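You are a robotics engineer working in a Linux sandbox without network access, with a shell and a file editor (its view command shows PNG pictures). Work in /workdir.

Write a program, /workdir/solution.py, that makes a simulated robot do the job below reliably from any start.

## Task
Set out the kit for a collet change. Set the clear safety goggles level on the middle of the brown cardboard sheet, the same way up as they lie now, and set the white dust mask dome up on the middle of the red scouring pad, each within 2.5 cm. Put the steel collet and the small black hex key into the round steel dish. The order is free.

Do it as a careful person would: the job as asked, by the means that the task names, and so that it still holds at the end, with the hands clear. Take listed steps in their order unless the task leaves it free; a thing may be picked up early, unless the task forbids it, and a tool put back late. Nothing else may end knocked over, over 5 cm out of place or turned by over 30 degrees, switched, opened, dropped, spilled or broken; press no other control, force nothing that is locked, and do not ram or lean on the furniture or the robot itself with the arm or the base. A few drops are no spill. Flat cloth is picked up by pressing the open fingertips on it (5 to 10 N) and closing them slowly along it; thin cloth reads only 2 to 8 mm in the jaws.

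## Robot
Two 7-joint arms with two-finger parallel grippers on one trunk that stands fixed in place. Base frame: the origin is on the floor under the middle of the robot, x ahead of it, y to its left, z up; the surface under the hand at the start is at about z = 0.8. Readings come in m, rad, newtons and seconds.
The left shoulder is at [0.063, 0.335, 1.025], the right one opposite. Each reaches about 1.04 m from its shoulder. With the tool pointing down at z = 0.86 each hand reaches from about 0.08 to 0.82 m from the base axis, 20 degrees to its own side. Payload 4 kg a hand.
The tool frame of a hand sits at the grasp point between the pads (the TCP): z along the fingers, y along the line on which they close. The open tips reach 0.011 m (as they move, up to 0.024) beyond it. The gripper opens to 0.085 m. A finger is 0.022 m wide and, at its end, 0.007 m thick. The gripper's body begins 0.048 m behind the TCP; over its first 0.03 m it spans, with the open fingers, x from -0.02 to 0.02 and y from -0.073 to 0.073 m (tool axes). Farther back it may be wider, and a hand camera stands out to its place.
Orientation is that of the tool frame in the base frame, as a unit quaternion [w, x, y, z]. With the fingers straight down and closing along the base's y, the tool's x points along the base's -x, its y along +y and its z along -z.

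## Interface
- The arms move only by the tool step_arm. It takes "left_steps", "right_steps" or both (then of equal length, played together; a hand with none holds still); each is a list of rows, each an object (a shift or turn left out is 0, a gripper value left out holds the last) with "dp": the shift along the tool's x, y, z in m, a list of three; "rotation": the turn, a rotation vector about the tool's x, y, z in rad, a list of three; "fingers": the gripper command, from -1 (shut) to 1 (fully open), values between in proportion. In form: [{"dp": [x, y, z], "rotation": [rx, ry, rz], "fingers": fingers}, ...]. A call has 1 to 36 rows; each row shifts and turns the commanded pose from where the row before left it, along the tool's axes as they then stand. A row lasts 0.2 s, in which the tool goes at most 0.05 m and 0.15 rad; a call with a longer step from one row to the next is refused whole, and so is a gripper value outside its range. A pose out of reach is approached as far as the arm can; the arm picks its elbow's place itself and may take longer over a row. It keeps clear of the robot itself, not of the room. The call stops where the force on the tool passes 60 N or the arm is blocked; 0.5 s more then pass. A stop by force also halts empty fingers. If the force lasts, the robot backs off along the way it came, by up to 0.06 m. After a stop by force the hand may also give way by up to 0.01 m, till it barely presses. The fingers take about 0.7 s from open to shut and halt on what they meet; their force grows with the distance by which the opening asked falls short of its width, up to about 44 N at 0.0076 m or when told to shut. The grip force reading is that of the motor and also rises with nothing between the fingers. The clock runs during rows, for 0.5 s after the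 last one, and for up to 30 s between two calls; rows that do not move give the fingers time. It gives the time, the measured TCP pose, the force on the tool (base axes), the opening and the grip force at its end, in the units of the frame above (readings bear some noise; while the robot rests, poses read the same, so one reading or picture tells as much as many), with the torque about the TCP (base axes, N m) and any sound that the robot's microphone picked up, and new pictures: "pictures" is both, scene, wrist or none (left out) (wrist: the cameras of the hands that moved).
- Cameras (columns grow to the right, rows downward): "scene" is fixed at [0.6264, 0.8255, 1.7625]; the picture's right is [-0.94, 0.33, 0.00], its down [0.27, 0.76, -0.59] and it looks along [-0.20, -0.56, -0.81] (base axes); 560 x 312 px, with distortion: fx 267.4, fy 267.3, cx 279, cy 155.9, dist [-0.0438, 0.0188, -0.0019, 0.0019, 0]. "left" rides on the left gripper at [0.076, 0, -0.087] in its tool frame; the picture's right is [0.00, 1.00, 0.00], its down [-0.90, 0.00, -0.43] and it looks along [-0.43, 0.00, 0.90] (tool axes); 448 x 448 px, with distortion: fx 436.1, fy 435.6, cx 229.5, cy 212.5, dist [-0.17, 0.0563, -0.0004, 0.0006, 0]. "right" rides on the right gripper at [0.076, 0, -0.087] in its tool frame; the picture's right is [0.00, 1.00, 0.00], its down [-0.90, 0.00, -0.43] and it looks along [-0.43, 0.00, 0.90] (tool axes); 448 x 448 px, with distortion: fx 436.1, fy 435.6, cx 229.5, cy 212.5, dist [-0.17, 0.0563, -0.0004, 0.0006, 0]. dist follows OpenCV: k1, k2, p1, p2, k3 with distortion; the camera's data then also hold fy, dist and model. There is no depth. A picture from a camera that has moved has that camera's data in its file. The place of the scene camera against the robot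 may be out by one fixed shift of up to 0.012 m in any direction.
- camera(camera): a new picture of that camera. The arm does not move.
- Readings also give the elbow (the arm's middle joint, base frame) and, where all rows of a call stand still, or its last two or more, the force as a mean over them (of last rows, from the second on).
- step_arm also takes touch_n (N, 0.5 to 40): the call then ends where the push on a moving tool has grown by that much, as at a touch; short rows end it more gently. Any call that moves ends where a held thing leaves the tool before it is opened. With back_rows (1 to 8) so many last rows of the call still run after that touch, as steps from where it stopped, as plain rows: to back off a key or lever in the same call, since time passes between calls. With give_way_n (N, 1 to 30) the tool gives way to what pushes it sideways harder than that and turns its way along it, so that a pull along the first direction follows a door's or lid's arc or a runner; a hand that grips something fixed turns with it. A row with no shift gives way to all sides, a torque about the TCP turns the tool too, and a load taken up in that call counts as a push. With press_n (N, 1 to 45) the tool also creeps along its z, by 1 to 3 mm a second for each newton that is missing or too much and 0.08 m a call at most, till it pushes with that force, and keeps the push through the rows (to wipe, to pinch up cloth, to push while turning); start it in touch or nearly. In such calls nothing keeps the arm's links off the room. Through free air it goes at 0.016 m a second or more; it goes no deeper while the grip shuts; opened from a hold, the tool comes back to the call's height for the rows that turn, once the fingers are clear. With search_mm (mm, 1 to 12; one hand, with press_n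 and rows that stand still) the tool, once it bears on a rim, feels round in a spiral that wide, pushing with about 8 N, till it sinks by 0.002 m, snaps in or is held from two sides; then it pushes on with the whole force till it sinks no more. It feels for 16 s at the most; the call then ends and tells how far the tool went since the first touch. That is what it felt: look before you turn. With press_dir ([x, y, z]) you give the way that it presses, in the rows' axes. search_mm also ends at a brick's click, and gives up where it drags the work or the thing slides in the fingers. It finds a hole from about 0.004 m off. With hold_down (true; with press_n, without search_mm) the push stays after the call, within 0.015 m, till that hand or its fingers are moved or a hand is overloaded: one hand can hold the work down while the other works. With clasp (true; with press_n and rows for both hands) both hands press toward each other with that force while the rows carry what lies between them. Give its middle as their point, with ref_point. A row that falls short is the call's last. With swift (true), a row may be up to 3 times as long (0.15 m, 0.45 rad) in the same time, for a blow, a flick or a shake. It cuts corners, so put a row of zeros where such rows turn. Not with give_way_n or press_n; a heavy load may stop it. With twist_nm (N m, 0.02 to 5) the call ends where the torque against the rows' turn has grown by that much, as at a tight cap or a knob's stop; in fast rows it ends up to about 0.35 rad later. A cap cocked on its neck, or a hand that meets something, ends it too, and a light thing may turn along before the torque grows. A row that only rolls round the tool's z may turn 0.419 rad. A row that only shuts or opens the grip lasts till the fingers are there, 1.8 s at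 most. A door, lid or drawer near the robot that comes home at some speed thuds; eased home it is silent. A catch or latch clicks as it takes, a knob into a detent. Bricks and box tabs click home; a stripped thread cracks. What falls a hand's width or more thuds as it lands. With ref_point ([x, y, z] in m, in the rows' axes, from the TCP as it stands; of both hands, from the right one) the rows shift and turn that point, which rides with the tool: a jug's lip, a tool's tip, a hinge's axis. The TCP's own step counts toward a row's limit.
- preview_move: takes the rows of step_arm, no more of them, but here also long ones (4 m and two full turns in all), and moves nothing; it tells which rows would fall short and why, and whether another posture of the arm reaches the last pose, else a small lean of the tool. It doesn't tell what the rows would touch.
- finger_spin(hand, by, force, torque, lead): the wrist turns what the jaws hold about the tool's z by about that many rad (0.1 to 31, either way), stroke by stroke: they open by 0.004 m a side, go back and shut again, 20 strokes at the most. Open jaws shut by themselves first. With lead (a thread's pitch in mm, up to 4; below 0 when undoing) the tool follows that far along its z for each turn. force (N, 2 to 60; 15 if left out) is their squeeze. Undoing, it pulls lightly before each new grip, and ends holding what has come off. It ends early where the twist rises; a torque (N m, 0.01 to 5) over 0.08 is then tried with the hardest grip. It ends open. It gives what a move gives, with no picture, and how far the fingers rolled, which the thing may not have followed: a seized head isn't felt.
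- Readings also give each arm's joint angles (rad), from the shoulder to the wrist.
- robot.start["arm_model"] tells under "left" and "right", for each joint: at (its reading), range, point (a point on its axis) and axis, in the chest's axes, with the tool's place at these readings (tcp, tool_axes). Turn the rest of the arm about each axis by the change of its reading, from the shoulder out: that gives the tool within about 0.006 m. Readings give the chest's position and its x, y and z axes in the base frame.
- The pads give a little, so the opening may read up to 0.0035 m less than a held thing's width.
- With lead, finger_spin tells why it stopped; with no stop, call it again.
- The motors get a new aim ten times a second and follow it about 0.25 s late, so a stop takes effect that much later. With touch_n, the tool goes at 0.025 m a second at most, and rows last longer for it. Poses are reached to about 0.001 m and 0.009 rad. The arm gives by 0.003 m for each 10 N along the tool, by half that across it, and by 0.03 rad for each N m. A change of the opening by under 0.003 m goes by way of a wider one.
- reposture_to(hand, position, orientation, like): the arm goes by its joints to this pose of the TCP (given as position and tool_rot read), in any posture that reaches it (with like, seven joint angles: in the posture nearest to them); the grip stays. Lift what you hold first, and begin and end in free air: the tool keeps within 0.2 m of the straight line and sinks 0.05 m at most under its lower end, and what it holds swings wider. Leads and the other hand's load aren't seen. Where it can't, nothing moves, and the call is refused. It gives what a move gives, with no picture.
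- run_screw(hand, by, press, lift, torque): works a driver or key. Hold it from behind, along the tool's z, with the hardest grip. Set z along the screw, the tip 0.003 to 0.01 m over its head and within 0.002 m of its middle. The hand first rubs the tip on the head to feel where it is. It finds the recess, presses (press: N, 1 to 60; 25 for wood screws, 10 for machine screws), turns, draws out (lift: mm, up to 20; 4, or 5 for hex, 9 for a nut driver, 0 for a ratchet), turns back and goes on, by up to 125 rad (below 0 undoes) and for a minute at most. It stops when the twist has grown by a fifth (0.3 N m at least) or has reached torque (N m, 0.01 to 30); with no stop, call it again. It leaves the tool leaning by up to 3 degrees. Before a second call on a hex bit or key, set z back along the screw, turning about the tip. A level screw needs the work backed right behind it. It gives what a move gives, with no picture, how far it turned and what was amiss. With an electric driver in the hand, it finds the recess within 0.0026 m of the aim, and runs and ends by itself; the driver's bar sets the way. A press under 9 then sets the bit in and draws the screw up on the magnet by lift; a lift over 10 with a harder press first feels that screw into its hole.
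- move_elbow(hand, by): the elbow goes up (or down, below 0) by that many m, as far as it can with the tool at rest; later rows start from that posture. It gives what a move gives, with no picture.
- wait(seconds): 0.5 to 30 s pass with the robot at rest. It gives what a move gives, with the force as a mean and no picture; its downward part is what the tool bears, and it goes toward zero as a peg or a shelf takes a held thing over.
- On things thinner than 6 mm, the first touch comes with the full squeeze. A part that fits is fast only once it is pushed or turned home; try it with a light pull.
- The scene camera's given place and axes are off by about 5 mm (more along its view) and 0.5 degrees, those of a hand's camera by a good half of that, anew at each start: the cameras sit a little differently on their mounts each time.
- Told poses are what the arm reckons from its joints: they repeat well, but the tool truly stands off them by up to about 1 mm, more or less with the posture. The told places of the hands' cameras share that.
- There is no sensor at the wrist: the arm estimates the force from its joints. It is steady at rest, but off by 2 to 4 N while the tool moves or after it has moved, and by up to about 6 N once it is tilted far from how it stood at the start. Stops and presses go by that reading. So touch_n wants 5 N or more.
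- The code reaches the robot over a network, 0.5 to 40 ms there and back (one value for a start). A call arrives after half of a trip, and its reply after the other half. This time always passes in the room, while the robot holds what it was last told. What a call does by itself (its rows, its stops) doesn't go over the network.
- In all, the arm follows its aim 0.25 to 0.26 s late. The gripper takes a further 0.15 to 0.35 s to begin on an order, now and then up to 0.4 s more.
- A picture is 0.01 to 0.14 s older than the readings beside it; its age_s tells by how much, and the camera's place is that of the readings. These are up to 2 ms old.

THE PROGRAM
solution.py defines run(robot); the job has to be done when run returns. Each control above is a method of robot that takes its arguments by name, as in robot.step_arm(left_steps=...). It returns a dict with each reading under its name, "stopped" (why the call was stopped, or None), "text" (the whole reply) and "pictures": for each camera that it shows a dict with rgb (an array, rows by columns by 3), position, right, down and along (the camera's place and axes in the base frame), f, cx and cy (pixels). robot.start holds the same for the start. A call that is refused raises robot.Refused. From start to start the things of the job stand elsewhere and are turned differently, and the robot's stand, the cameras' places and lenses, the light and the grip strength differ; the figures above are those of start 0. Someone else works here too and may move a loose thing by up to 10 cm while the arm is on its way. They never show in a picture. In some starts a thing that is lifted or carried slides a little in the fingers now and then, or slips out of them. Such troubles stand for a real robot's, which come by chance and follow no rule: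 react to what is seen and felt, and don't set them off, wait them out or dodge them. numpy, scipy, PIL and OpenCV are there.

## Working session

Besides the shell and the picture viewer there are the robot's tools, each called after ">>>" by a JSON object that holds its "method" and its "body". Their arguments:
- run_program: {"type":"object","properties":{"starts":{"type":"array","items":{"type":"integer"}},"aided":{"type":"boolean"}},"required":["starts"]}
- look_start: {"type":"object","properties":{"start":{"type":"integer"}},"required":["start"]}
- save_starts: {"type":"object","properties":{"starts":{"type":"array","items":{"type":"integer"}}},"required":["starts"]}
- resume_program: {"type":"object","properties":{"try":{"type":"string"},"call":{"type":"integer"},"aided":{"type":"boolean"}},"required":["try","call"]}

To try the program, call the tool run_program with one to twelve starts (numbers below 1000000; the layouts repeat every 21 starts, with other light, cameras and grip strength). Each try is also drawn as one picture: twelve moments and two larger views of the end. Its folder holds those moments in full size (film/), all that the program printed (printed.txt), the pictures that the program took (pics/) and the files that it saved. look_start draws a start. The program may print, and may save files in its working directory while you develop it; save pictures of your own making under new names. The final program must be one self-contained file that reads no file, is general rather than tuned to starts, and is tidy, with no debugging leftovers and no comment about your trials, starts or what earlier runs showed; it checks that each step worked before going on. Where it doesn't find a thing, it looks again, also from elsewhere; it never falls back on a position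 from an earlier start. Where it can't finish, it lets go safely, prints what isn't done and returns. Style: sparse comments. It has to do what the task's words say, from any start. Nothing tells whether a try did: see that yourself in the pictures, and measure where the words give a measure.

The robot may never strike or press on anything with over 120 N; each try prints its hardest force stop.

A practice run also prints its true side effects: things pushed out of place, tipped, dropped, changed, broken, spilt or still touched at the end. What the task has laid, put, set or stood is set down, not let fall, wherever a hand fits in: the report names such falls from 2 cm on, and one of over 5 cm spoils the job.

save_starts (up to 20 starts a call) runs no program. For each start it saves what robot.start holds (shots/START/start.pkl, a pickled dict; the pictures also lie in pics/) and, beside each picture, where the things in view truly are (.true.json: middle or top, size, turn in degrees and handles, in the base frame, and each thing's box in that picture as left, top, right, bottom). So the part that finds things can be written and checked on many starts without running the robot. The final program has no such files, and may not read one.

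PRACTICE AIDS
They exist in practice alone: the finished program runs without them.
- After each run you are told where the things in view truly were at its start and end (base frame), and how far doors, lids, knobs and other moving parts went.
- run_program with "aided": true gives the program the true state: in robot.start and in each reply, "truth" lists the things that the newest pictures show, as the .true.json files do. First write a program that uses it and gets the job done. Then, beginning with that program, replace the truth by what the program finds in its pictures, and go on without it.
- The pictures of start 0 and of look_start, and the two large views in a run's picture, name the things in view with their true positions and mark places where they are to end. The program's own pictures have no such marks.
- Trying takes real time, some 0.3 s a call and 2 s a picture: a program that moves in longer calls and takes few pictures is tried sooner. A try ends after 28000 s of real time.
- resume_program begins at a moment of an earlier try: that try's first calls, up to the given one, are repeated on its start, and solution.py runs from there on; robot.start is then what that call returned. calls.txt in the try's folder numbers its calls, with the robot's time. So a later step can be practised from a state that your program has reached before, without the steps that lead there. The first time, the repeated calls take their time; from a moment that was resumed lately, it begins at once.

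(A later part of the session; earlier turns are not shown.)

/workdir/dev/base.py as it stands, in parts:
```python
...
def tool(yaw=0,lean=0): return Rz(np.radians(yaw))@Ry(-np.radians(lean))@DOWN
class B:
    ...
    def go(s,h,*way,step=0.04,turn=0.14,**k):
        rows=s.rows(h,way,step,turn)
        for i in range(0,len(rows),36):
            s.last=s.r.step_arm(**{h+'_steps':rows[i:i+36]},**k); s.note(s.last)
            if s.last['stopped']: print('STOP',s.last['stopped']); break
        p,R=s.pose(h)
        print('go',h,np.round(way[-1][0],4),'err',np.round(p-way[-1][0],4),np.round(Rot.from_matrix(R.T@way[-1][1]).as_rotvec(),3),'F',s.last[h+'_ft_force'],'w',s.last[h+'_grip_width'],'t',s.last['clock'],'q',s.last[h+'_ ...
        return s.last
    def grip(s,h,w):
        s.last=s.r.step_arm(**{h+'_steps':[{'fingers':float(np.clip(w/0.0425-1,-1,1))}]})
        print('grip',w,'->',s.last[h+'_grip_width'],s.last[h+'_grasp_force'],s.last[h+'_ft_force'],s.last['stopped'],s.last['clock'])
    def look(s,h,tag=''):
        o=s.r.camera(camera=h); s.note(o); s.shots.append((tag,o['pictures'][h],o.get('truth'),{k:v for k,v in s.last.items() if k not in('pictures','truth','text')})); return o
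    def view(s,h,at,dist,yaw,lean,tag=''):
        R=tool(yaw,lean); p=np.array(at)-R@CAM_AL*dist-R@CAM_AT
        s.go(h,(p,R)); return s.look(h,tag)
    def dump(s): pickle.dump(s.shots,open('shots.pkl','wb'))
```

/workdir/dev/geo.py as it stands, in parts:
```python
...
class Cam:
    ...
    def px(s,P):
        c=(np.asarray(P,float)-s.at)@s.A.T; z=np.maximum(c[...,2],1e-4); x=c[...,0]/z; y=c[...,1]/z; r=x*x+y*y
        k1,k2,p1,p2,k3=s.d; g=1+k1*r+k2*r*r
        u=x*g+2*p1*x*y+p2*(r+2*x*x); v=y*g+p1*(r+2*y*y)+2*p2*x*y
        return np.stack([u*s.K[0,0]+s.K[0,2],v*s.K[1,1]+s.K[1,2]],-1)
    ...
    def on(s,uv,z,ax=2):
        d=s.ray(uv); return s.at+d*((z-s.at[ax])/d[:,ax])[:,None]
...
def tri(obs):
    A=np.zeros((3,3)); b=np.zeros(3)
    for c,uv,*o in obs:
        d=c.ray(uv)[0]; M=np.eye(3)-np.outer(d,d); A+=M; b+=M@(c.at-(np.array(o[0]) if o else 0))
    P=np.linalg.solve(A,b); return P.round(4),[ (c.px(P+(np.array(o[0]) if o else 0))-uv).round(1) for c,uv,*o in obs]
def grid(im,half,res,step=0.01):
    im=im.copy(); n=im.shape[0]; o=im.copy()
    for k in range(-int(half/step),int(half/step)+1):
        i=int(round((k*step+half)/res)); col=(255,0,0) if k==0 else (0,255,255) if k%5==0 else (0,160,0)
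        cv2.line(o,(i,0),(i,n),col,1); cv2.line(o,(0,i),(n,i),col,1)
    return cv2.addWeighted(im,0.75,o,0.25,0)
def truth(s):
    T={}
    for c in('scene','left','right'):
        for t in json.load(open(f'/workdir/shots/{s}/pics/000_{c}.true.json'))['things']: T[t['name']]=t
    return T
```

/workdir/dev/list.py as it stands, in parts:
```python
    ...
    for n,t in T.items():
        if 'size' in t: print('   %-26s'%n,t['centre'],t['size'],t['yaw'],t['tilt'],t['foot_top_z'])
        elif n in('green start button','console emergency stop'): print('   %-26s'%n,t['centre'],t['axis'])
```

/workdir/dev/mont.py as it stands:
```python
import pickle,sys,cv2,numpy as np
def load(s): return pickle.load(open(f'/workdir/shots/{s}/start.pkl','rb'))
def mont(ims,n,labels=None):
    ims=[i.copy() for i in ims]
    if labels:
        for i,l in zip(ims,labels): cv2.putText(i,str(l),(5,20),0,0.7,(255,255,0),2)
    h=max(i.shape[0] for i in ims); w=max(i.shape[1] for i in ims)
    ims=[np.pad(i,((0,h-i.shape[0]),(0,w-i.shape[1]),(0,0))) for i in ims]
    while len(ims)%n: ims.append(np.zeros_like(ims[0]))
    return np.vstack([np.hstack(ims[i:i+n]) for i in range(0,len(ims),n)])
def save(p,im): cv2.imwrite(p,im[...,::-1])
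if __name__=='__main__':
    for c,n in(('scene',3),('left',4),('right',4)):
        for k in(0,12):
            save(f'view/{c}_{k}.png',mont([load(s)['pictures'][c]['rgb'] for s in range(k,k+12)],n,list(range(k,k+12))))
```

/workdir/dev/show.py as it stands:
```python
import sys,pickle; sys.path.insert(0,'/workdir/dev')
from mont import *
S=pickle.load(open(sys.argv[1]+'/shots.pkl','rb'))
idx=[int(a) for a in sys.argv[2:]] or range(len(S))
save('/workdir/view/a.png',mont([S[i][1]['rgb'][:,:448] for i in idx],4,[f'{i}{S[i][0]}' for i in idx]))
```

View /workdir/view/a.png

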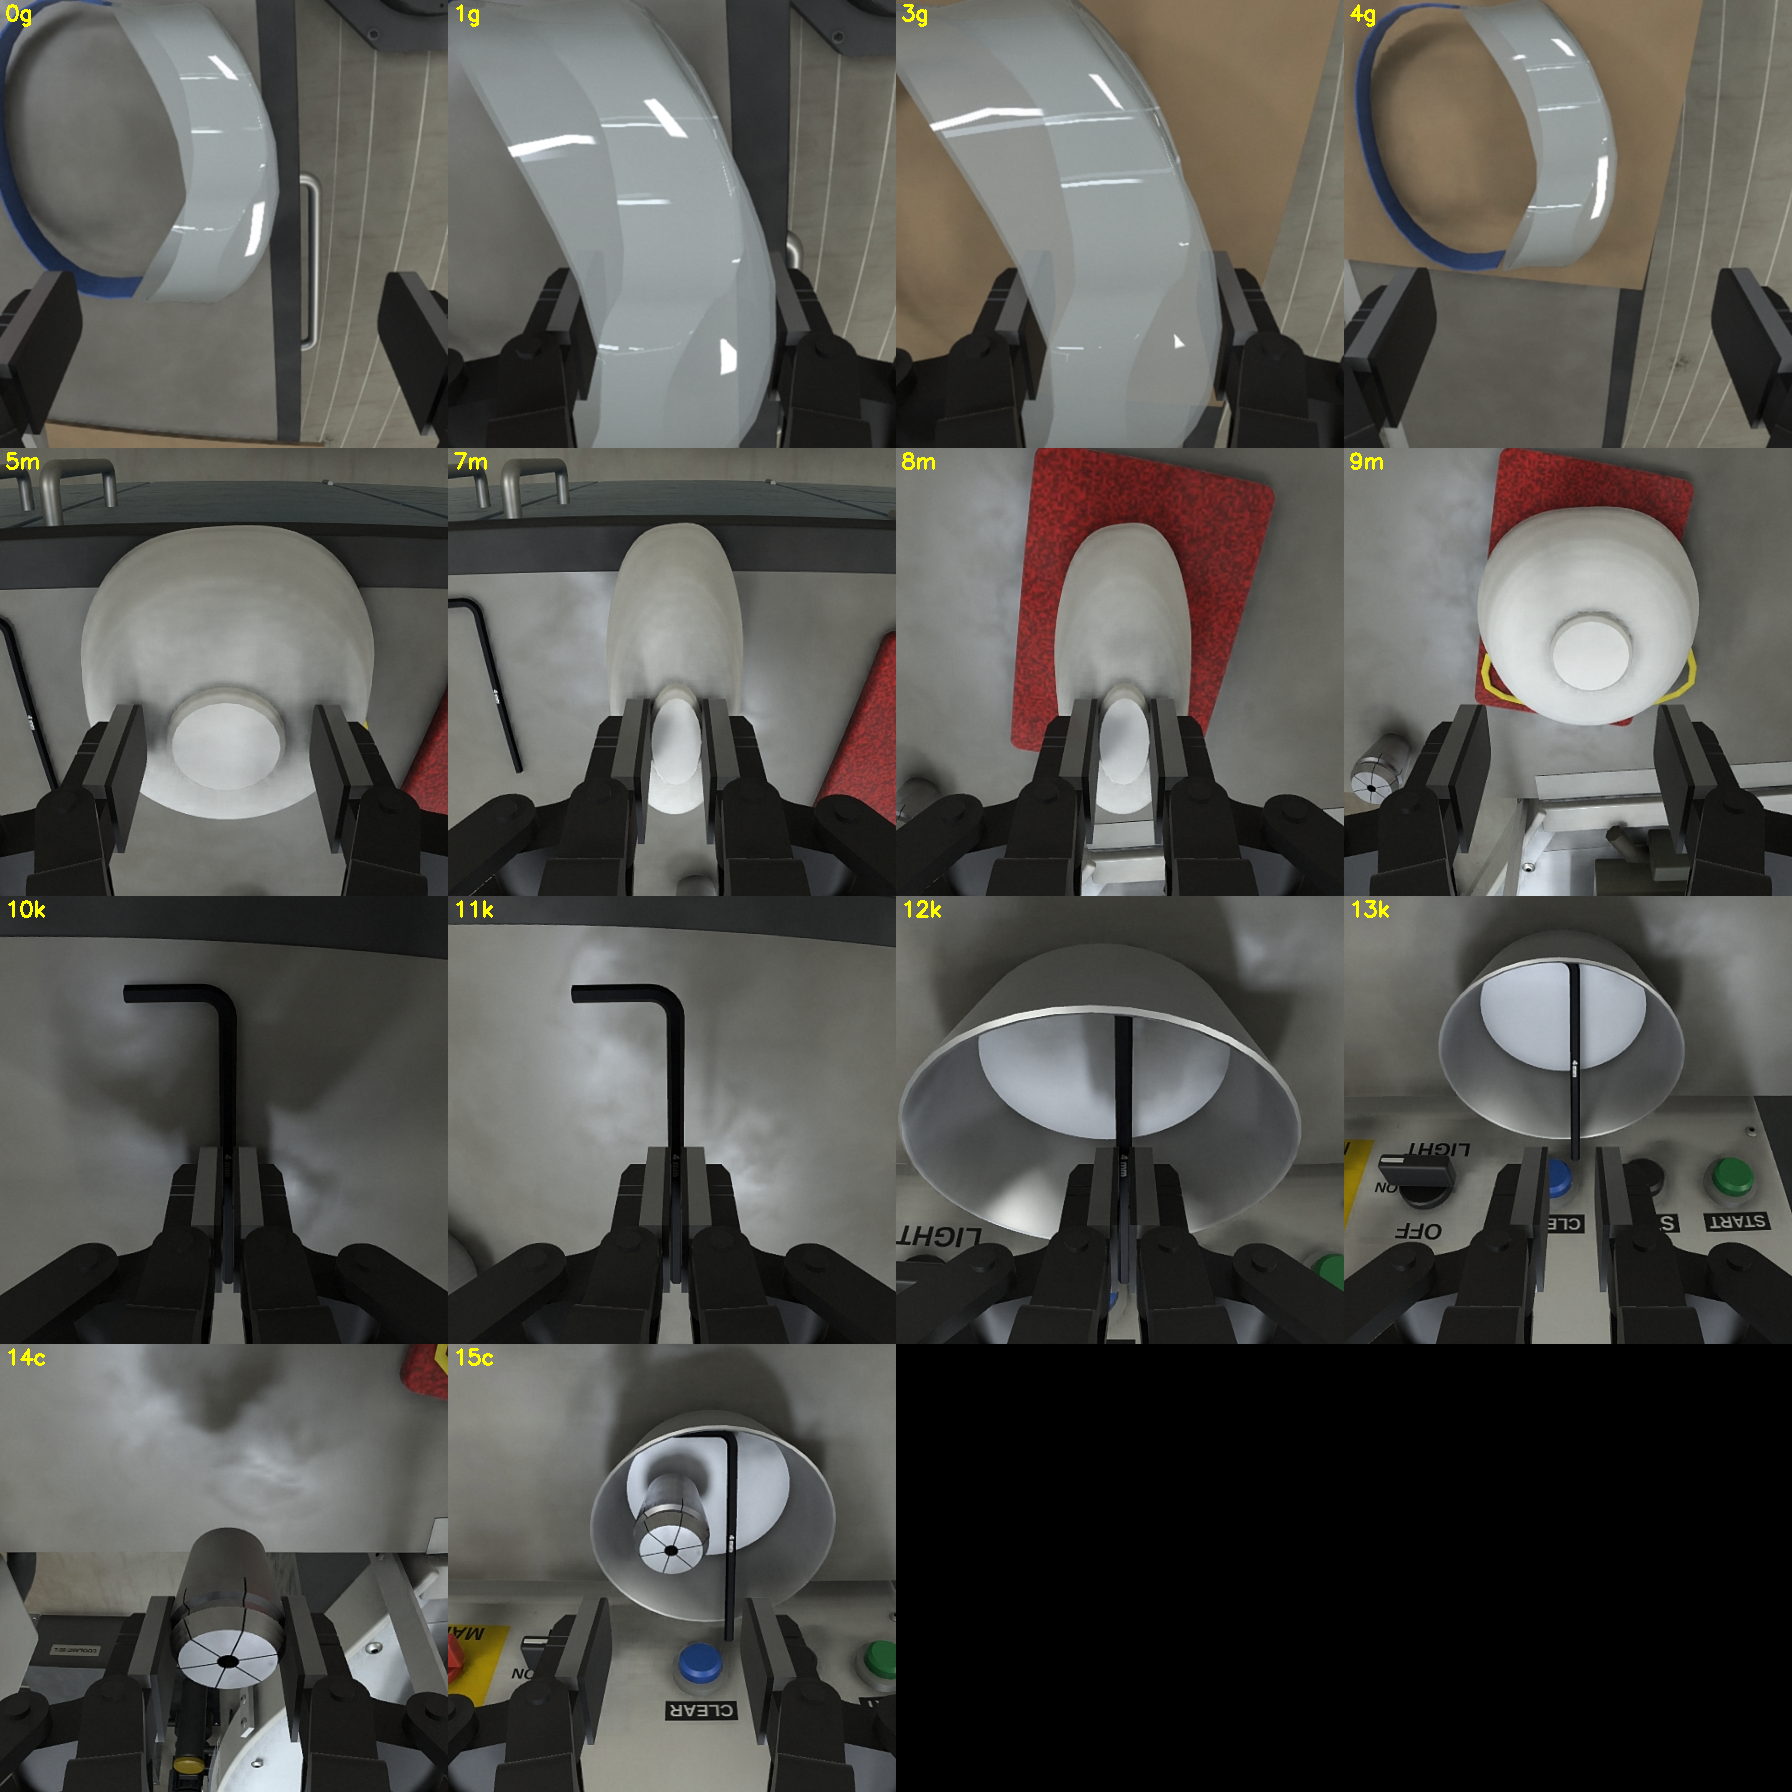

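```bash
cd /workdir; cat dev/base.py > solution.py; cat >> solution.py <<'E'
def run(robot):
    b=B(robot)
    b.go('left',([0.5,0.3,1.02],tool()))
    b.go('right',([0.5,-0.2,1.15],tool(90,0)))
    b.view('right',[0.5,0.3,1.14],0.42,90,55,'h')
    b.go('left',([0.5,0.3,1.02],tool(90))); b.look('right','h')
    b.grip('left',0.04); b.look('right','h')
    b.grip('left',0.006); b.look('right','h'); b.grip('left',0.085)
    b.go('right',([0.5,-0.2,1.15],tool(90,0)),([0.5,-0.2,1.15],tool(0,0)))
    b.view('left',[0.56,0.55,0.8],0.45,0,-15,'s')
    b.view('right',[0.56,-0.12,0.8],0.45,0,-15,'s')
    b.view('right',[0.75,-0.2,0.9],0.35,45,0,'p')
    b.view('right',[0.56,-0.45,0.8],0.45,0,-15,'s')
    b.view('right',[0.72,-0.45,0.95],0.45,0,10,'c')
    b.view('left',[0.56,0.15,0.8],0.45,0,-15,'s')
    b.view('left',[0.72,0.05,0.9],0.35,-10,5,'p')
    b.view('right',[0.72,-0.35,0.95],0.35,0,-10,'c')
    b.dump()
E
```

```text
(no output)
```

>>> {"method": "run_program", "body": {"starts": [0], "aided": true}}

```text
start 0: the program ran to its end; ended at 31 s after 28 calls; force stops 0; side effects: none; picture: runs/005_start0/film.png
truly, at the start (base frame, m): safety goggles middle [0.491, 0.182, 0.837], turned -95.0 degrees; cardboard sheet middle [0.516, 0.558, 0.802], turned 169.0 degrees; dust mask middle [0.447, -0.125, 0.832], turned -88.0 degrees; scouring pad middle [0.522, 0.013, 0.805], turned -10.0 degrees; steel collet middle [0.629, -0.112, 0.821], turned 44.0 degrees; weighing dish middle [0.613, -0.377, 0.82], turned -150.0 degrees; four millimetre hex key middle [0.475, -0.228, 0.802], turned 3.0 degrees; nail brush middle [0.495, -0.444, 0.817], turned -90.0 degrees; green start button middle [0.686, -0.285, 0.85], slid to -0.0 (shut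 0.0, open 0.004); black stop button middle [0.686, -0.335, 0.85], slid to -0.0 (shut 0.0, open 0.004); console emergency stop middle [0.669, -0.5, 0.935], slid to 0.0 (shut 0.0, open 0.008); blue count clear button middle [0.686, -0.385, 0.85], slid to -0.0 (shut 0.0, open 0.004); cell light switch middle [0.681, -0.456, 0.852], turned to 90.0 degrees (shut 0.0, open 90.0); main switch middle [0.681, -0.531, 0.852], turned to 90.0 degrees (shut 0.0, open 90.0)
truly, at the end (base frame, m): safety goggles middle [0.491, 0.182, 0.837], turned -95.0 degrees; cardboard sheet middle [0.516, 0.558, 0.802], turned 169.0 degrees; dust mask middle [0.447, -0.125, 0.832], turned -88.0 degrees; scouring pad middle [0.522, 0.013, 0.805], turned -10.0 degrees; steel collet middle [0.629, -0.112, 0.821], turned 44.0 degrees; weighing dish middle [0.613, -0.377, 0.82], turned -150.0 degrees; four millimetre hex key middle [0.475, -0.228, 0.802], turned 3.0 degrees; eighty-hole perforated plate middle [0.824, 0.106, 0.876], turned -89.0 degrees; console emergency stop middle [0.669, -0.5, 0.935], slid to 0.0 (shut 0.0, open 0.008); cell light switch middle [0.681, -0.456, 0.852], turned to 90.0 degrees (shut 0.0, open 90.0); blue count clear button middle [0.686, -0.385, 0.85], slid to -0.0 (shut 0.0, open 0.004); main switch middle [0.681, -0.531, 0.852], turned to 90.0 degrees (shut 0.0, open 90.0); black stop button middle [0.686, -0.335, 0.85], slid to -0.0 (shut 0.0, open 0.004); thin carbide rod middle [0.986, 0.058, 0.907], turned 169.0 degrees; thin carbide rod middle [0.987, 0.075, 0.907], turned 132.0 degrees; thin carbide rod middle [0.986, 0.041, 0.907], turned -154.0 degrees
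truly, parts that move: green start button slides from 0 (shut) to 4 (open) mm: -0 at the start, -0 to -0 on the way, -0 at the end; black stop button slides from 0 (shut) to 4 (open) mm: -0 at the start, -0 to -0 on the way, -0 at the end; console emergency stop slides from 0 (shut) to 8 (open) mm: 0 at the start, 0 to 0 on the way, 0 at the end; blue count clear button slides from 0 (shut) to 4 (open) mm: -0 at the start, -0 to -0 on the way, -0 at the end; cell light switch turns from 0 (shut) to 90 (open) degrees: 90 at the start, 90 to 90 on the way, 90 at the end; main switch turns from 0 (shut) to 90 (open) degrees: 90 at the start, 90 to 90 on the way, 90 at the end; jaws drawer slides from 0 (shut) to 420 (open) mm: 0 at the start, 0 to 0 on the way, 0 at the end
go left [0.5  0.3  1.02] err [ 0.0002  0.0011 -0.0002] [-0.004 -0.002 -0.002] F [-1.5, 1.1, -0.9] w 0.0853 t 2.1 q [0.044, 0.342, -0.023, 1.525, 0.005, 1.276, 3.077]
go right [ 0.5  -0.2   1.15] err [-0.0145 -0.0316 -0.0224] [-0.001  0.001 -0.585] F [-0.9, -0.2, 0.3] w 0.0853 t 4.3 q [-0.415, 0.913, -1.92, 1.222, 0.998, 2.051, 3.056]
go right [5.000e-01 5.000e-04 1.221e+00] err [-0.0058 -0.0662 -0.0264] [-0.086 -0.262 -0.157] F [-1.5, -0.1, -1.6] w 0.0853 t 6.0 q [-0.075, 1.299, -2.73, 1.306, 1.489, 2.051, 3.056]
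go left [0.5  0.3  1.02] err [-0.0002 -0.0012 -0.0005] [0.004 0.001 0.   ] F [-2.7, 1.6, -1.6] w 0.0853 t 9.0 q [0.236, 0.344, 0.237, 1.531, -0.08, 1.281, 1.581]
grip 0.04 -> 0.0404 0.1 [-3.0, 1.5, -0.7] None 10.3
grip 0.006 -> 0.0064 0.0 [-3.1, 1.3, -0.6] None 11.7
grip 0.085 -> 0.0853 0.0 [-2.8, 1.3, -0.7] None 13.5
go right [ 0.5  -0.2   1.15] err [-0.007   0.1315  0.0433] [0.52  0.518 1.322] F [-1.8, 0.2, -0.6] w 0.0853 t 14.2 q [-0.077, 1.293, -2.721, 1.299, 1.48, 2.058, 3.054]
go left [0.5282 0.55   1.1387] err [-0.005  -0.0356 -0.0181] [-0.031  0.032  0.22 ] F [-1.7, -0.2, -2.1] w 0.0853 t 17.3 q [-0.567, 0.733, -0.686, 0.681, 0.459, 2.054, 3.063]
go right [ 0.5282 -0.12    1.1387] err [-0.0013  0.0011  0.0042] [0.028 0.065 0.062] F [-0.6, 0.0, -0.5] w 0.0853 t 21.3 q [0.241, 0.712, -0.424, 0.569, 0.155, 2.053, 2.672]
go right [ 0.6968 -0.2532  1.1287] err [-0.1423  0.112   0.0113] [ 0.093 -0.129 -0.601] F [-1.0, 0.2, -0.2] w 0.0853 t 22.4 q [0.262, 0.723, -0.222, 0.522, 0.068, 2.04, 2.913]
go right [ 0.5282 -0.45    1.1387] err [0.0061 0.0864 0.    ] [0.004 0.033 0.045] F [0.1, 1.2, -0.6] w 0.0853 t 24.3 q [-0.279, 0.66, -0.592, 0.73, 0.325, 2.049, 3.058]
go right [ 0.548  -0.45    1.2435] err [-0.0001  0.0007  0.0014] [-0.004 -0.     0.004] F [0.0, 1.5, 0.6] w 0.0853 t 25.7 q [-0.67, 0.585, -1.218, 0.675, 0.679, 1.958, 3.06]
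go left [0.5282 0.15   1.1387] err [-0.0019  0.0442 -0.0034] [0.001 0.011 0.024] F [-1.0, 1.3, 0.0] w 0.0853 t 28.6 q [0.183, 0.658, -0.171, 0.675, 0.026, 2.054, 2.796]
go left [0.6266 0.0665 1.1213] err [ 0.0008 -0.0005  0.0003] [-0.002 -0.001  0.002] F [-0.2, 1.2, -2.5] w 0.0853 t 30.1 q [0.415, 0.834, -0.164, 0.344, 0.155, 1.885, 2.847]
go right [ 0.6857 -0.35    1.1883] err [-0.1146 -0.0814  0.0451] [-0.004  0.291  0.002] F [-0.4, 1.1, 1.4] w 0.0853 t 30.9 q [-0.494, 0.656, -1.141, 0.525, 0.747, 2.046, 3.065]
```

```bash
cd /workdir; python3 dev/show.py runs/005_start0
```

```text
(no output)
```

View /workdir/view/a.png

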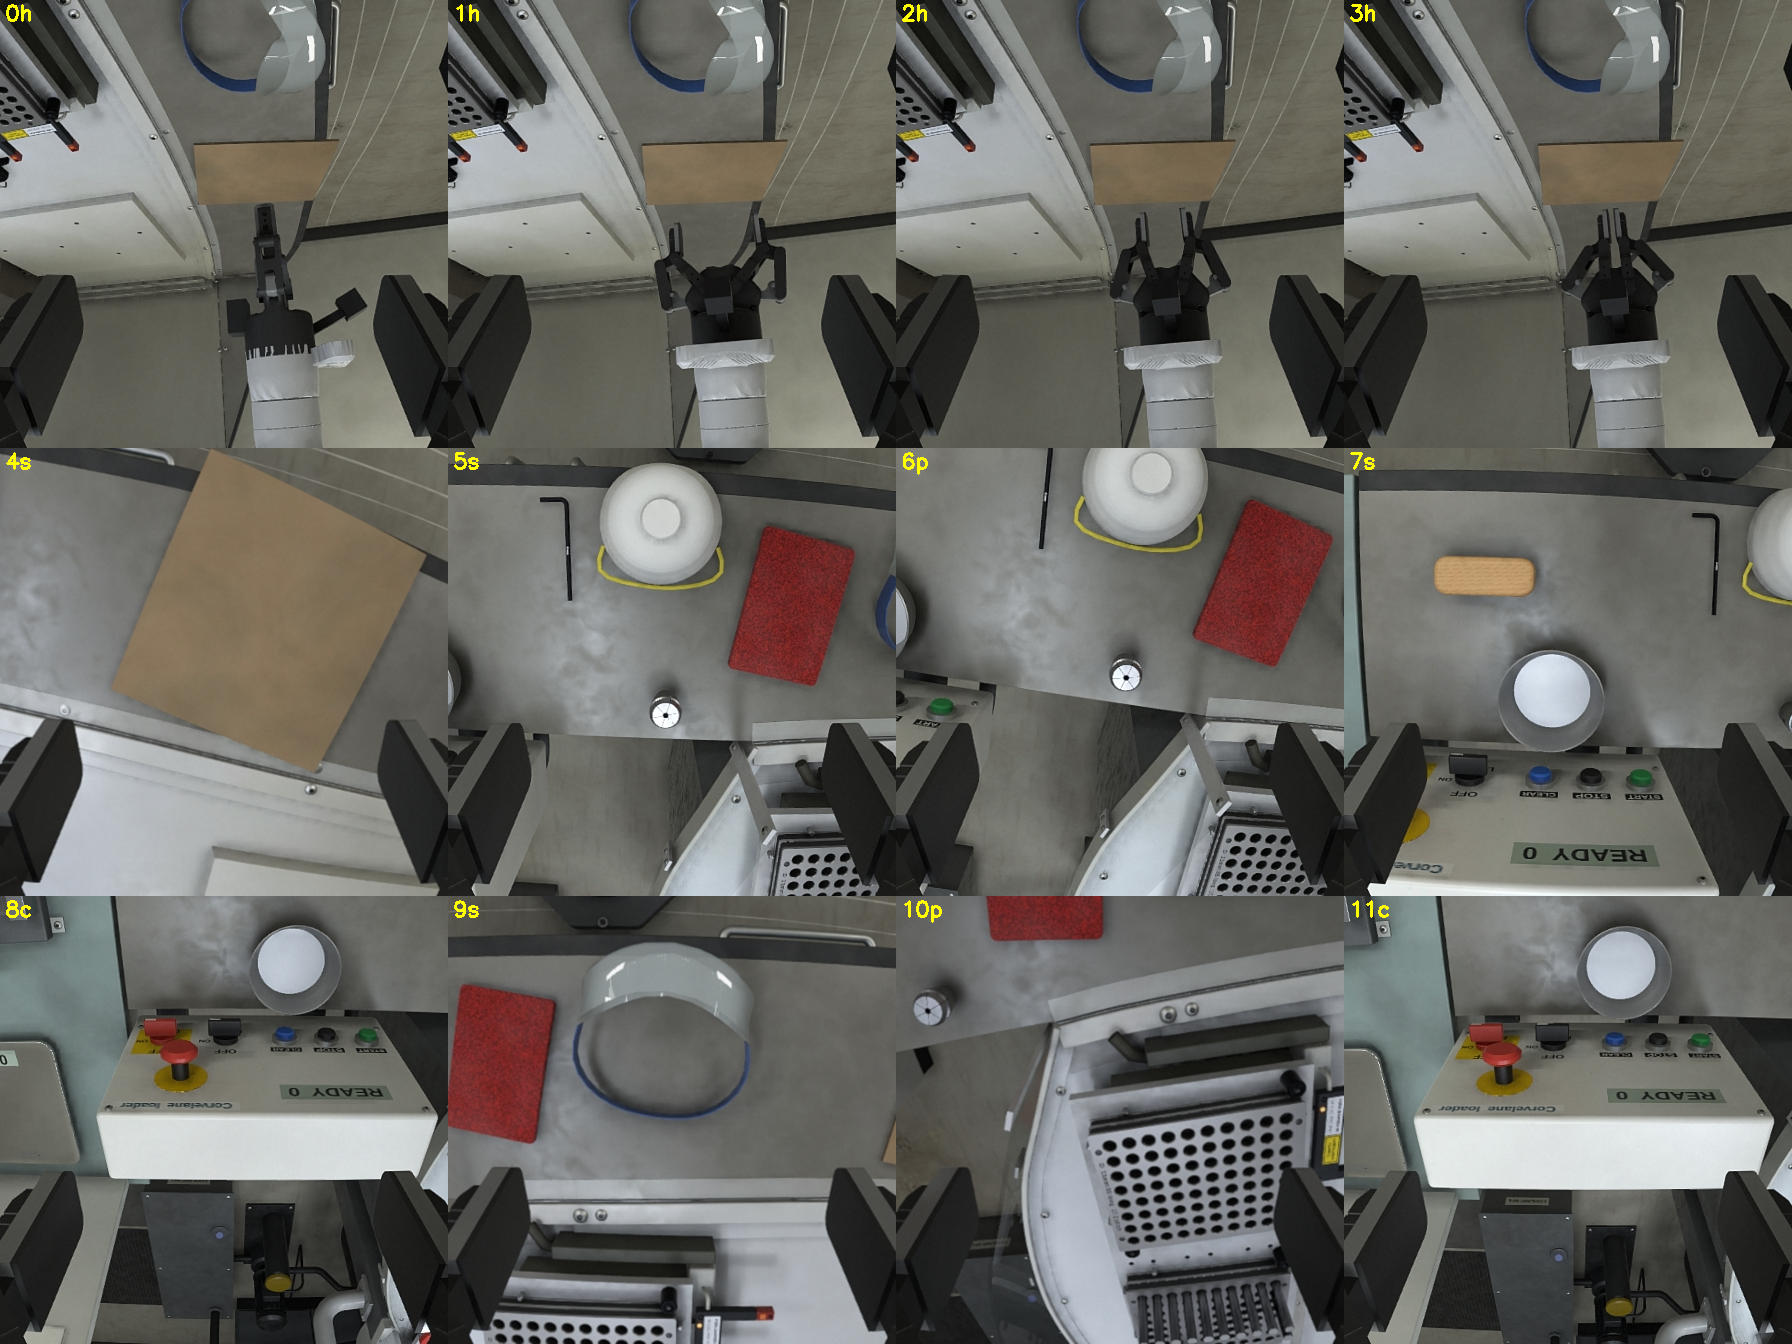

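```bash
cd /workdir/dev; cat > m2.py <<'E'
from geo import *
from base import *
S=pickle.load(open('/workdir/runs/005_start0/shots.pkl','rb')); C=[Cam(s[1]) for s in S]
def plane(c,o,a,b,h,r):
    t=np.arange(-h,h+1e-9,r); X,Y=np.meshgrid(t,t,indexing='ij')
    u=c.px(o+X[...,None]*a+Y[...,None]*b).astype(np.float32)
    im=cv2.remap(c.rgb,u[...,0],u[...,1],cv2.INTER_CUBIC); im=(255*(im/255.)**0.7).astype(np.uint8)
    return grid(im,h,r)
ims=[]
for i in range(4):
    L=S[i][3]; q=L['left_tool_rot']; R=Rot.from_quat([*q[1:],q[0]]).as_matrix(); p=np.array(L['left_position'])
    ims.append(plane(C[i],p-R[:,2]*0.05,R[:,2],R[:,0 if i==0 else 1],0.12,0.0005))
print(C[8].on([(97,1115-896),(438,1113-896)],0.694,0))
print(C[8].on([(110,1178-896),(97,1115-896)],0.995))
print('estop',C[8].on([(160,1052-896),(198,1052-896),(179,1040-896),(179,1062-896)],0.935))
print('switch',C[8].on([(209,1020-896),(240,1020-896),(145,1020-896),(176,1020-896)],0.856))
print('bench',C[5].on([(500-448,735-448),(500-448,466-448),(500-448,485-448)],0.8),C[7].on([(1360-1344,600-448)],0.8))
print('guard',tri([(C[5],(772-448,838-448)),(C[6],(1225-896,808-448)),(Cam(pickle.load(open('/workdir/runs/003_start0/shots.pkl','rb'))[11][1]),(1701-1344,1325-896))]))
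S=pickle.load(open('/workdir/runs/003_start0/shots.pkl','rb')); C=[Cam(s[1]) for s in S]
def rings(c,xy,prof,box,k):
    im=cv2.resize(c.rgb,None,fx=k,fy=k,interpolation=cv2.INTER_CUBIC); im=(255*(im/255.)**0.7).astype(np.uint8); a=np.linspace(0,2*np.pi,40)
    for r,z in prof:
        for u in c.px(np.c_[xy[0]+r*np.cos(a),xy[1]+r*np.sin(a),0*a+0.8+z]): cv2.circle(im,tuple(((u+.5)*k).astype(int)),1,(255,0,0),-1)
    return im[box[1]*k:box[1]*k+480,box[0]*k:box[0]*k+480]
p=C[10].on((225,241.5),0.842)[0]; print(p)
ims.append(rings(C[10],p,[(0.012,0),(0.0165,0.031),(0.0165,0.036),(0.0135,0.042)],(165,150),4))
p=C[7].on((1573-1344,649-448),0.863)[0]; print(p)
ims.append(rings(C[9],p,[(0.055,0.003),(0.051,0.025),(0.042,0.043),(0.028,0.053),(0.017,0.057),(0.016,0.063)],(105,80),2))
save('/workdir/view/a.png',mont(ims,3))
E
python3 m2.py
```

```text
[[ 0.694      -0.57379662  0.99569182]
 [ 0.694      -0.2512402   0.99057378]]
[[ 0.77609276 -0.57515087  0.995     ]
 [ 0.69451053 -0.57406322  0.995     ]]
estop [[ 0.66087789 -0.51987943  0.935     ]
 [ 0.66093658 -0.48217924  0.935     ]
 [ 0.64774106 -0.50018887  0.935     ]
 [ 0.67224971 -0.5016698   0.935     ]]
switch [[ 0.66177922 -0.4747415   0.856     ]
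 [ 0.66167867 -0.43944781  0.856     ]
 [ 0.6614005  -0.54820965  0.856     ]
 [ 0.66168314 -0.51246232  0.856     ]]
bench [[ 0.67474296 -0.29561344  0.8       ]
 [ 0.39204896 -0.28718446  0.8       ]
 [ 0.41036948 -0.28702382  0.8       ]] [[ 0.52089869 -0.58143415  0.8       ]]
guard (array([ 0.6883, -0.0274,  0.9491]), [array([-1.7, -0.5]), array([-0.7,  0.6]), array([3. , 0.4])])
[ 0.62590578 -0.11358702  0.842     ]
[ 0.44235604 -0.1265502   0.863     ]
```

View /workdir/view/a.png

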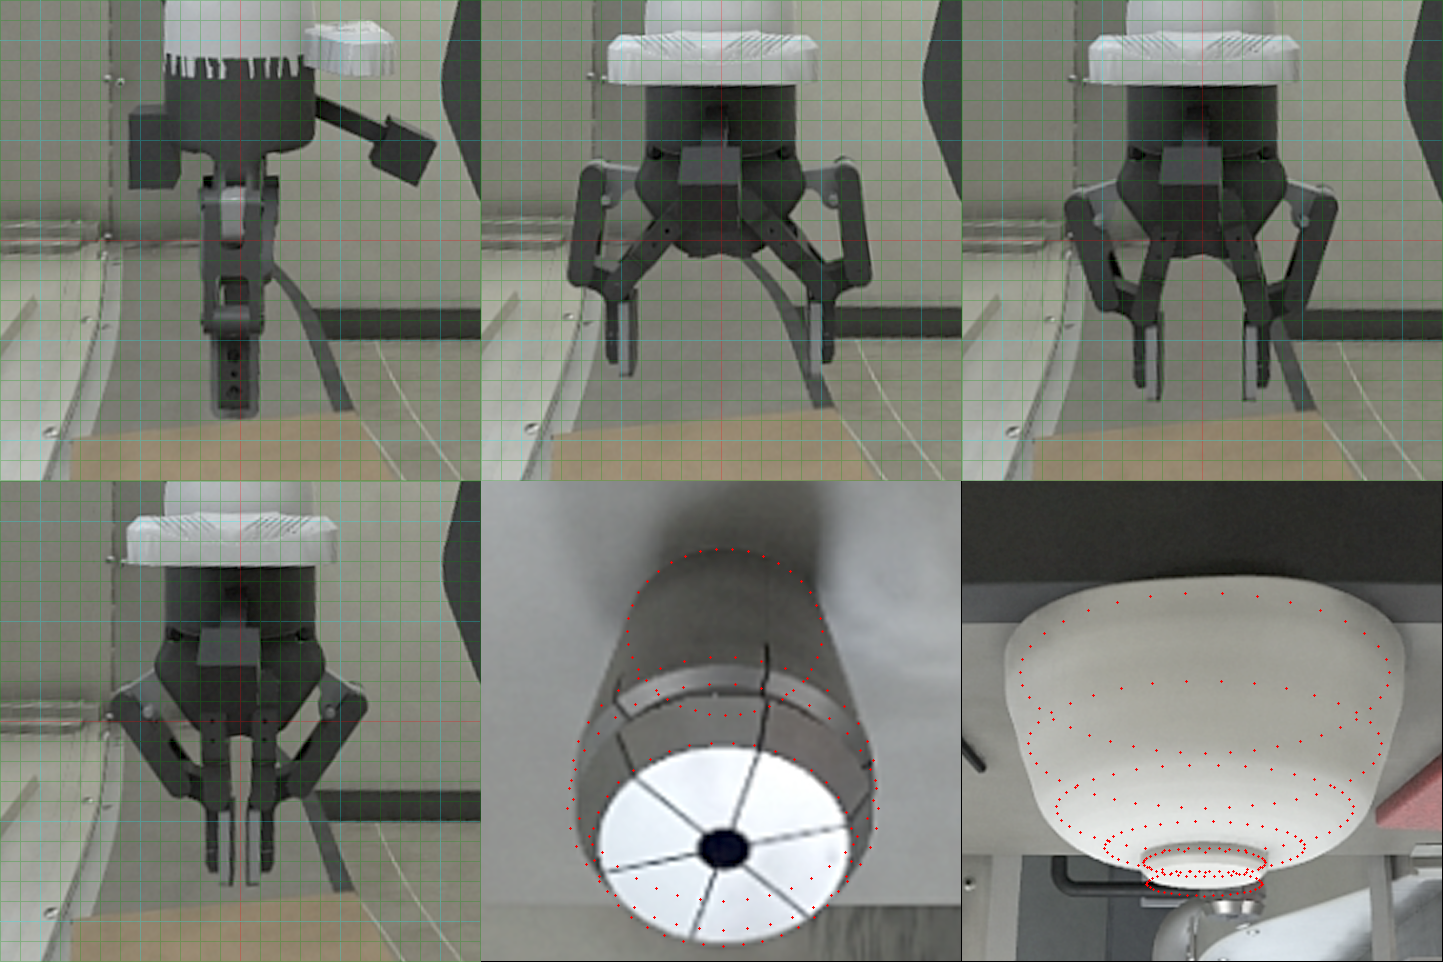

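>>> {"method": "save_starts", "body": {"starts": [40,41,42,43,44,45,46,47,48,49,50,51,52,53,54,55,56,57,58,59]}}

```text
shots/40: start.pkl, pics/000_scene.true.json, pics/000_right.true.json, pics/000_left.true.json
shots/41: start.pkl, pics/000_scene.true.json, pics/000_right.true.json, pics/000_left.true.json
shots/42: start.pkl, pics/000_scene.true.json, pics/000_right.true.json, pics/000_left.true.json
shots/43: start.pkl, pics/000_scene.true.json, pics/000_right.true.json, pics/000_left.true.json
shots/44: start.pkl, pics/000_scene.true.json, pics/000_right.true.json, pics/000_left.true.json
shots/45: start.pkl, pics/000_scene.true.json, pics/000_right.true.json, pics/000_left.true.json
shots/46: start.pkl, pics/000_scene.true.json, pics/000_right.true.json, pics/000_left.true.json
shots/47: start.pkl, pics/000_scene.true.json, pics/000_right.true.json, pics/000_left.true.json
shots/48: start.pkl, pics/000_scene.true.json, pics/000_right.true.json, pics/000_left.true.json
shots/49: start.pkl, pics/000_scene.true.json, pics/000_right.true.json, pics/000_left.true.json
shots/50: start.pkl, pics/000_scene.true.json, pics/000_right.true.json, pics/000_left.true.json
shots/51: start.pkl, pics/000_scene.true.json, pics/000_right.true.json, pics/000_left.true.json
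shots/52: start.pkl, pics/000_scene.true.json, pics/000_right.true.json, pics/000_left.true.json
shots/53: start.pkl, pics/000_scene.true.json, pics/000_right.true.json, pics/000_left.true.json
shots/54: start.pkl, pics/000_scene.true.json, pics/000_right.true.json, pics/000_left.true.json
shots/55: start.pkl, pics/000_scene.true.json, pics/000_right.true.json, pics/000_left.true.json
shots/56: start.pkl, pics/000_scene.true.json, pics/000_right.true.json, pics/000_left.true.json
shots/57: start.pkl, pics/000_scene.true.json, pics/000_right.true.json, pics/000_left.true.json
shots/58: start.pkl, pics/000_scene.true.json, pics/000_right.true.json, pics/000_left.true.json
shots/59: start.pkl, pics/000_scene.true.json, pics/000_right.true.json, pics/000_left.true.json
```

```bash
cd /workdir/dev; cat > m3.py <<'E'
from geo import *
from base import *
from collections import defaultdict
D=defaultdict(list)
def U(a): return np.array([np.cos(np.radians(a)),np.sin(np.radians(a)),0])
acc=[]
for s in range(60):
    d=load(s); T=truth(s)
    for h in('left','right'):
        c=Cam(d['pictures'][h]); L=np.log(cv2.GaussianBlur(c.rgb.astype(np.float32),(0,0),1)+6)
        ch=np.stack([L[...,0]-L[...,1],L[...,2]-L[...,1],L.mean(2)],-1); wb=np.median(ch.reshape(-1,3),0); ch-=wb; D['wb'].append(wb)
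        if s<3:
            q=d[h+'_tool_rot']; R=Rot.from_quat([*q[1:],q[0]]).as_matrix(); print((R.T@(c.at-d[h+'_position'])).round(4),(c.A@R)[2].round(3),c.K[:2].ravel(),c.d)
        def put(n,P):
            u,v=c.px(P).round().astype(int)
            if 5<u<443 and 5<v<443 and (v<250 or 110<u<350): D[n].append(ch[v,u])
        for n in('scouring pad','cardboard sheet','nail brush','dust mask'):
            t=T[n]; put(n,[*t['centre'][:2],t['foot_top_z'][1]])
        t=T['cardboard sheet']; put('cardboard sheet',np.array(t['centre'])+[0,-0.1,0])
        put('dish',[*T['weighing dish']['centre'][:2],0.803])
        G=np.array(T['green start button']['centre']); put('green',G-[0.007,0,0]); put('blue',G-[0.007,0.1,0]); put('teal',G+[-0.15,-0.33,-0.05])
        put('strip',G+[-0.285,-0.25,-0.05]); put('floor',G+[-0.5,0,-0.85])
        t=T['safety goggles']
        if abs(t['yaw']+90)<15: put('strap',np.array(t['centre'])+0.067*U(t['yaw']+90))
np.set_printoptions(precision=2,suppress=True)
for n,v in D.items(): print('%-16s'%n,len(v),*np.percentile(v,[0,10,50,90,100],axis=0).T)
E
python3 m3.py
```

```text
[ 0.0759 -0.0002 -0.0866] [-0.43  -0.     0.903] [436.1   0.  229.5   0.  435.6 212.5] [-0.17    0.0563 -0.0004  0.0006  0.    ]
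[ 0.0766 -0.001  -0.0862] [-0.432  0.     0.902] [436.1   0.  229.5   0.  435.6 212.5] [-0.17    0.0563 -0.0004  0.0006  0.    ]
[ 0.0767  0.0005 -0.0861] [-0.432  0.     0.902] [436.1   0.  229.5   0.  435.6 212.5] [-0.17    0.0563 -0.0004  0.0006  0.    ]
[ 0.0768  0.0012 -0.0862] [-0.432  0.001  0.902] [436.1   0.  229.5   0.  435.6 212.5] [-0.17    0.0563 -0.0004  0.0006  0.    ]
[ 0.077   0.0006 -0.0861] [-0.429 -0.     0.903] [436.1   0.  229.5   0.  435.6 212.5] [-0.17    0.0563 -0.0004  0.0006  0.    ]
[ 0.0766  0.0012 -0.0862] [-0.428 -0.001  0.904] [436.1   0.  229.5   0.  435.6 212.5] [-0.17    0.0563 -0.0004  0.0006  0.    ]
wb               120 [-0.11 -0.02  0.01  0.06  0.11] [-0.14 -0.11 -0.06 -0.01  0.04] [4.38 4.51 4.64 4.75 4.86]
scouring pad     63 [0.93 0.98 1.01 1.06 1.08] [-0.04 -0.02  0.01  0.02  0.04] [-0.57 -0.51 -0.41 -0.31 -0.17]
dust mask        44 [-0.03 -0.02 -0.01 -0.    0.01] [0.   0.03 0.04 0.06 0.07] [0.58 0.64 0.74 0.84 0.89]
strap            34 [-0.29 -0.24 -0.09  0.01  0.02] [-0.05 -0.02  0.19  0.38  0.43] [-0.92 -0.73 -0.44  0.06  0.54]
nail brush       43 [0.19 0.2  0.21 0.22 0.22] [-0.32 -0.32 -0.31 -0.28 -0.26] [0.22 0.25 0.29 0.4  0.43]
dish             50 [-0.06 -0.04 -0.03 -0.02 -0.  ] [0.05 0.08 0.09 0.11 0.12] [0.4  0.47 0.56 0.79 0.89]
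green            53 [-1.04 -1.02 -0.96 -0.77 -0.26] [-0.65 -0.62 -0.6  -0.48 -0.2 ] [-0.96 -0.93 -0.84 -0.68 -0.45]
blue             41 [-0.66 -0.62 -0.58 -0.5  -0.1 ] [0.19 0.58 0.62 0.65 0.66] [-0.88 -0.81 -0.71 -0.59 -0.31]
teal             5 [-0.13 -0.13 -0.11 -0.11 -0.11] [0.01 0.02 0.03 0.03 0.04] [0.17 0.17 0.2  0.28 0.31]
strip            8 [-0.03 -0.03 -0.02 -0.01 -0.01] [0.04 0.04 0.05 0.06 0.06] [-0.57 -0.56 -0.52 -0.37 -0.36]
cardboard sheet  4 [0.13 0.13 0.14 0.15 0.15] [-0.22 -0.22 -0.22 -0.18 -0.16] [0.05 0.06 0.16 0.24 0.25]
```

```bash
cd /workdir/dev; cat > m4.py <<'E'
from geo import *
from base import *
from scipy.ndimage import map_coordinates
from scipy.optimize import minimize
def model(w,tip):
    P=[];N=[]
    for s in(-1,1):
        for t in np.linspace(0.15,0.85,8):
            P.append([0.011,s*(w/2+0.006*t),tip]); N.append([0.5,0,0.7])
            P.append([0.011-0.022*t,s*w/2,tip]); N.append([0,-s,0])
            P.append([-0.011,s*w/2,tip-0.03*t]); N.append([-1,0,0])
    return np.array(P),np.array(N)
ims=[];E=[]
for s in range(60):
    d=load(s)
    for h in('left','right'):
        c=Cam(d['pictures'][h]); L=np.log(cv2.GaussianBlur(c.rgb.astype(np.float32).mean(2),(0,0),0.8)+6)
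        q=d[h+'_tool_rot']; R=Rot.from_quat([*q[1:],q[0]]).as_matrix(); p=np.array(d[h+'_position'])
        P,N=model(d[h+'_grip_width'],0.011)
        def sc(e,k,cap):
            v=[]
            for o in(k,-k):
                u=c.px(p+(P+o*N-e[...,None,:])@R.T); v.append(map_coordinates(L,[u[...,1],u[...,0]],order=1))
            return np.tanh((v[0]-v[1])/cap).mean(-1)
        t=np.arange(-0.008,0.0081,0.0005); G=np.stack(np.meshgrid(t,t,t),-1).reshape(-1,3)
        e=G[np.argmax(sc(G,0.0006,0.6))]
        r=minimize(lambda x:-sc(x/1000,0.0003,1.0),e*1000,method='Nelder-Mead'); e=r.x/1000
        cam=R.T@(c.at-p)
        E.append([*e*1000,*(cam+e)*1000,-r.fun])
        if s<2:
            im=cv2.resize(c.rgb,None,fx=2,fy=2)
            for u in c.px(p+(P-e)@R.T): cv2.circle(im,tuple(((u+.5)*2).astype(int)),1,(255,0,0),-1)
            ims.append(im[500:])
E=np.array(E); np.set_printoptions(precision=2,suppress=True); print(E[:12]); print(np.percentile(E,[0,10,50,90,100],axis=0)); print(E.std(0))
save('/workdir/view/a.png',mont(ims,2))
E
python3 m4.py
```

```text
[[ -0.66   0.04   0.    75.27  -0.11 -86.55   0.29]
 [  0.77   1.5   -1.24  77.37   0.5  -87.44   0.25]
 [  0.56  -0.59  -1.33  77.25  -0.11 -87.43   0.34]
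 [ -1.42   0.88   6.27  75.38   2.08 -79.93   0.25]
 [  0.    -1.96   0.    77.    -1.41 -86.1    0.31]
 [ -1.53  -1.26   0.    75.05  -0.08 -86.16   0.26]
 [  3.57  -4.88  -0.81  79.17  -5.23 -87.11   0.29]
 [  2.47   0.43   2.19  78.36  -1.15 -83.81   0.29]
 [ -0.91  -1.53   7.11  75.89  -1.39 -78.99   0.33]
 [  0.     0.46  -3.98  77.17   1.13 -90.13   0.21]
 [  0.29  -0.52   5.27  76.32  -0.12 -80.89   0.4 ]
 [  1.53   0.     0.48  76.36   0.17 -85.47   0.32]]
[[ -8.24  -4.88  -9.71  69.58  -5.23 -95.57   0.18]
 [ -3.04  -2.49  -3.96  73.5   -2.66 -90.19   0.21]
 [  0.79   0.     0.18  77.15   0.11 -85.85   0.29]
 [  4.21   3.31   5.33  80.37   2.72 -80.65   0.37]
 [  9.08   8.02   8.6   84.31   6.82 -77.75   0.42]]
[2.99 2.22 3.64 2.85 2.18 3.62 0.06]
```

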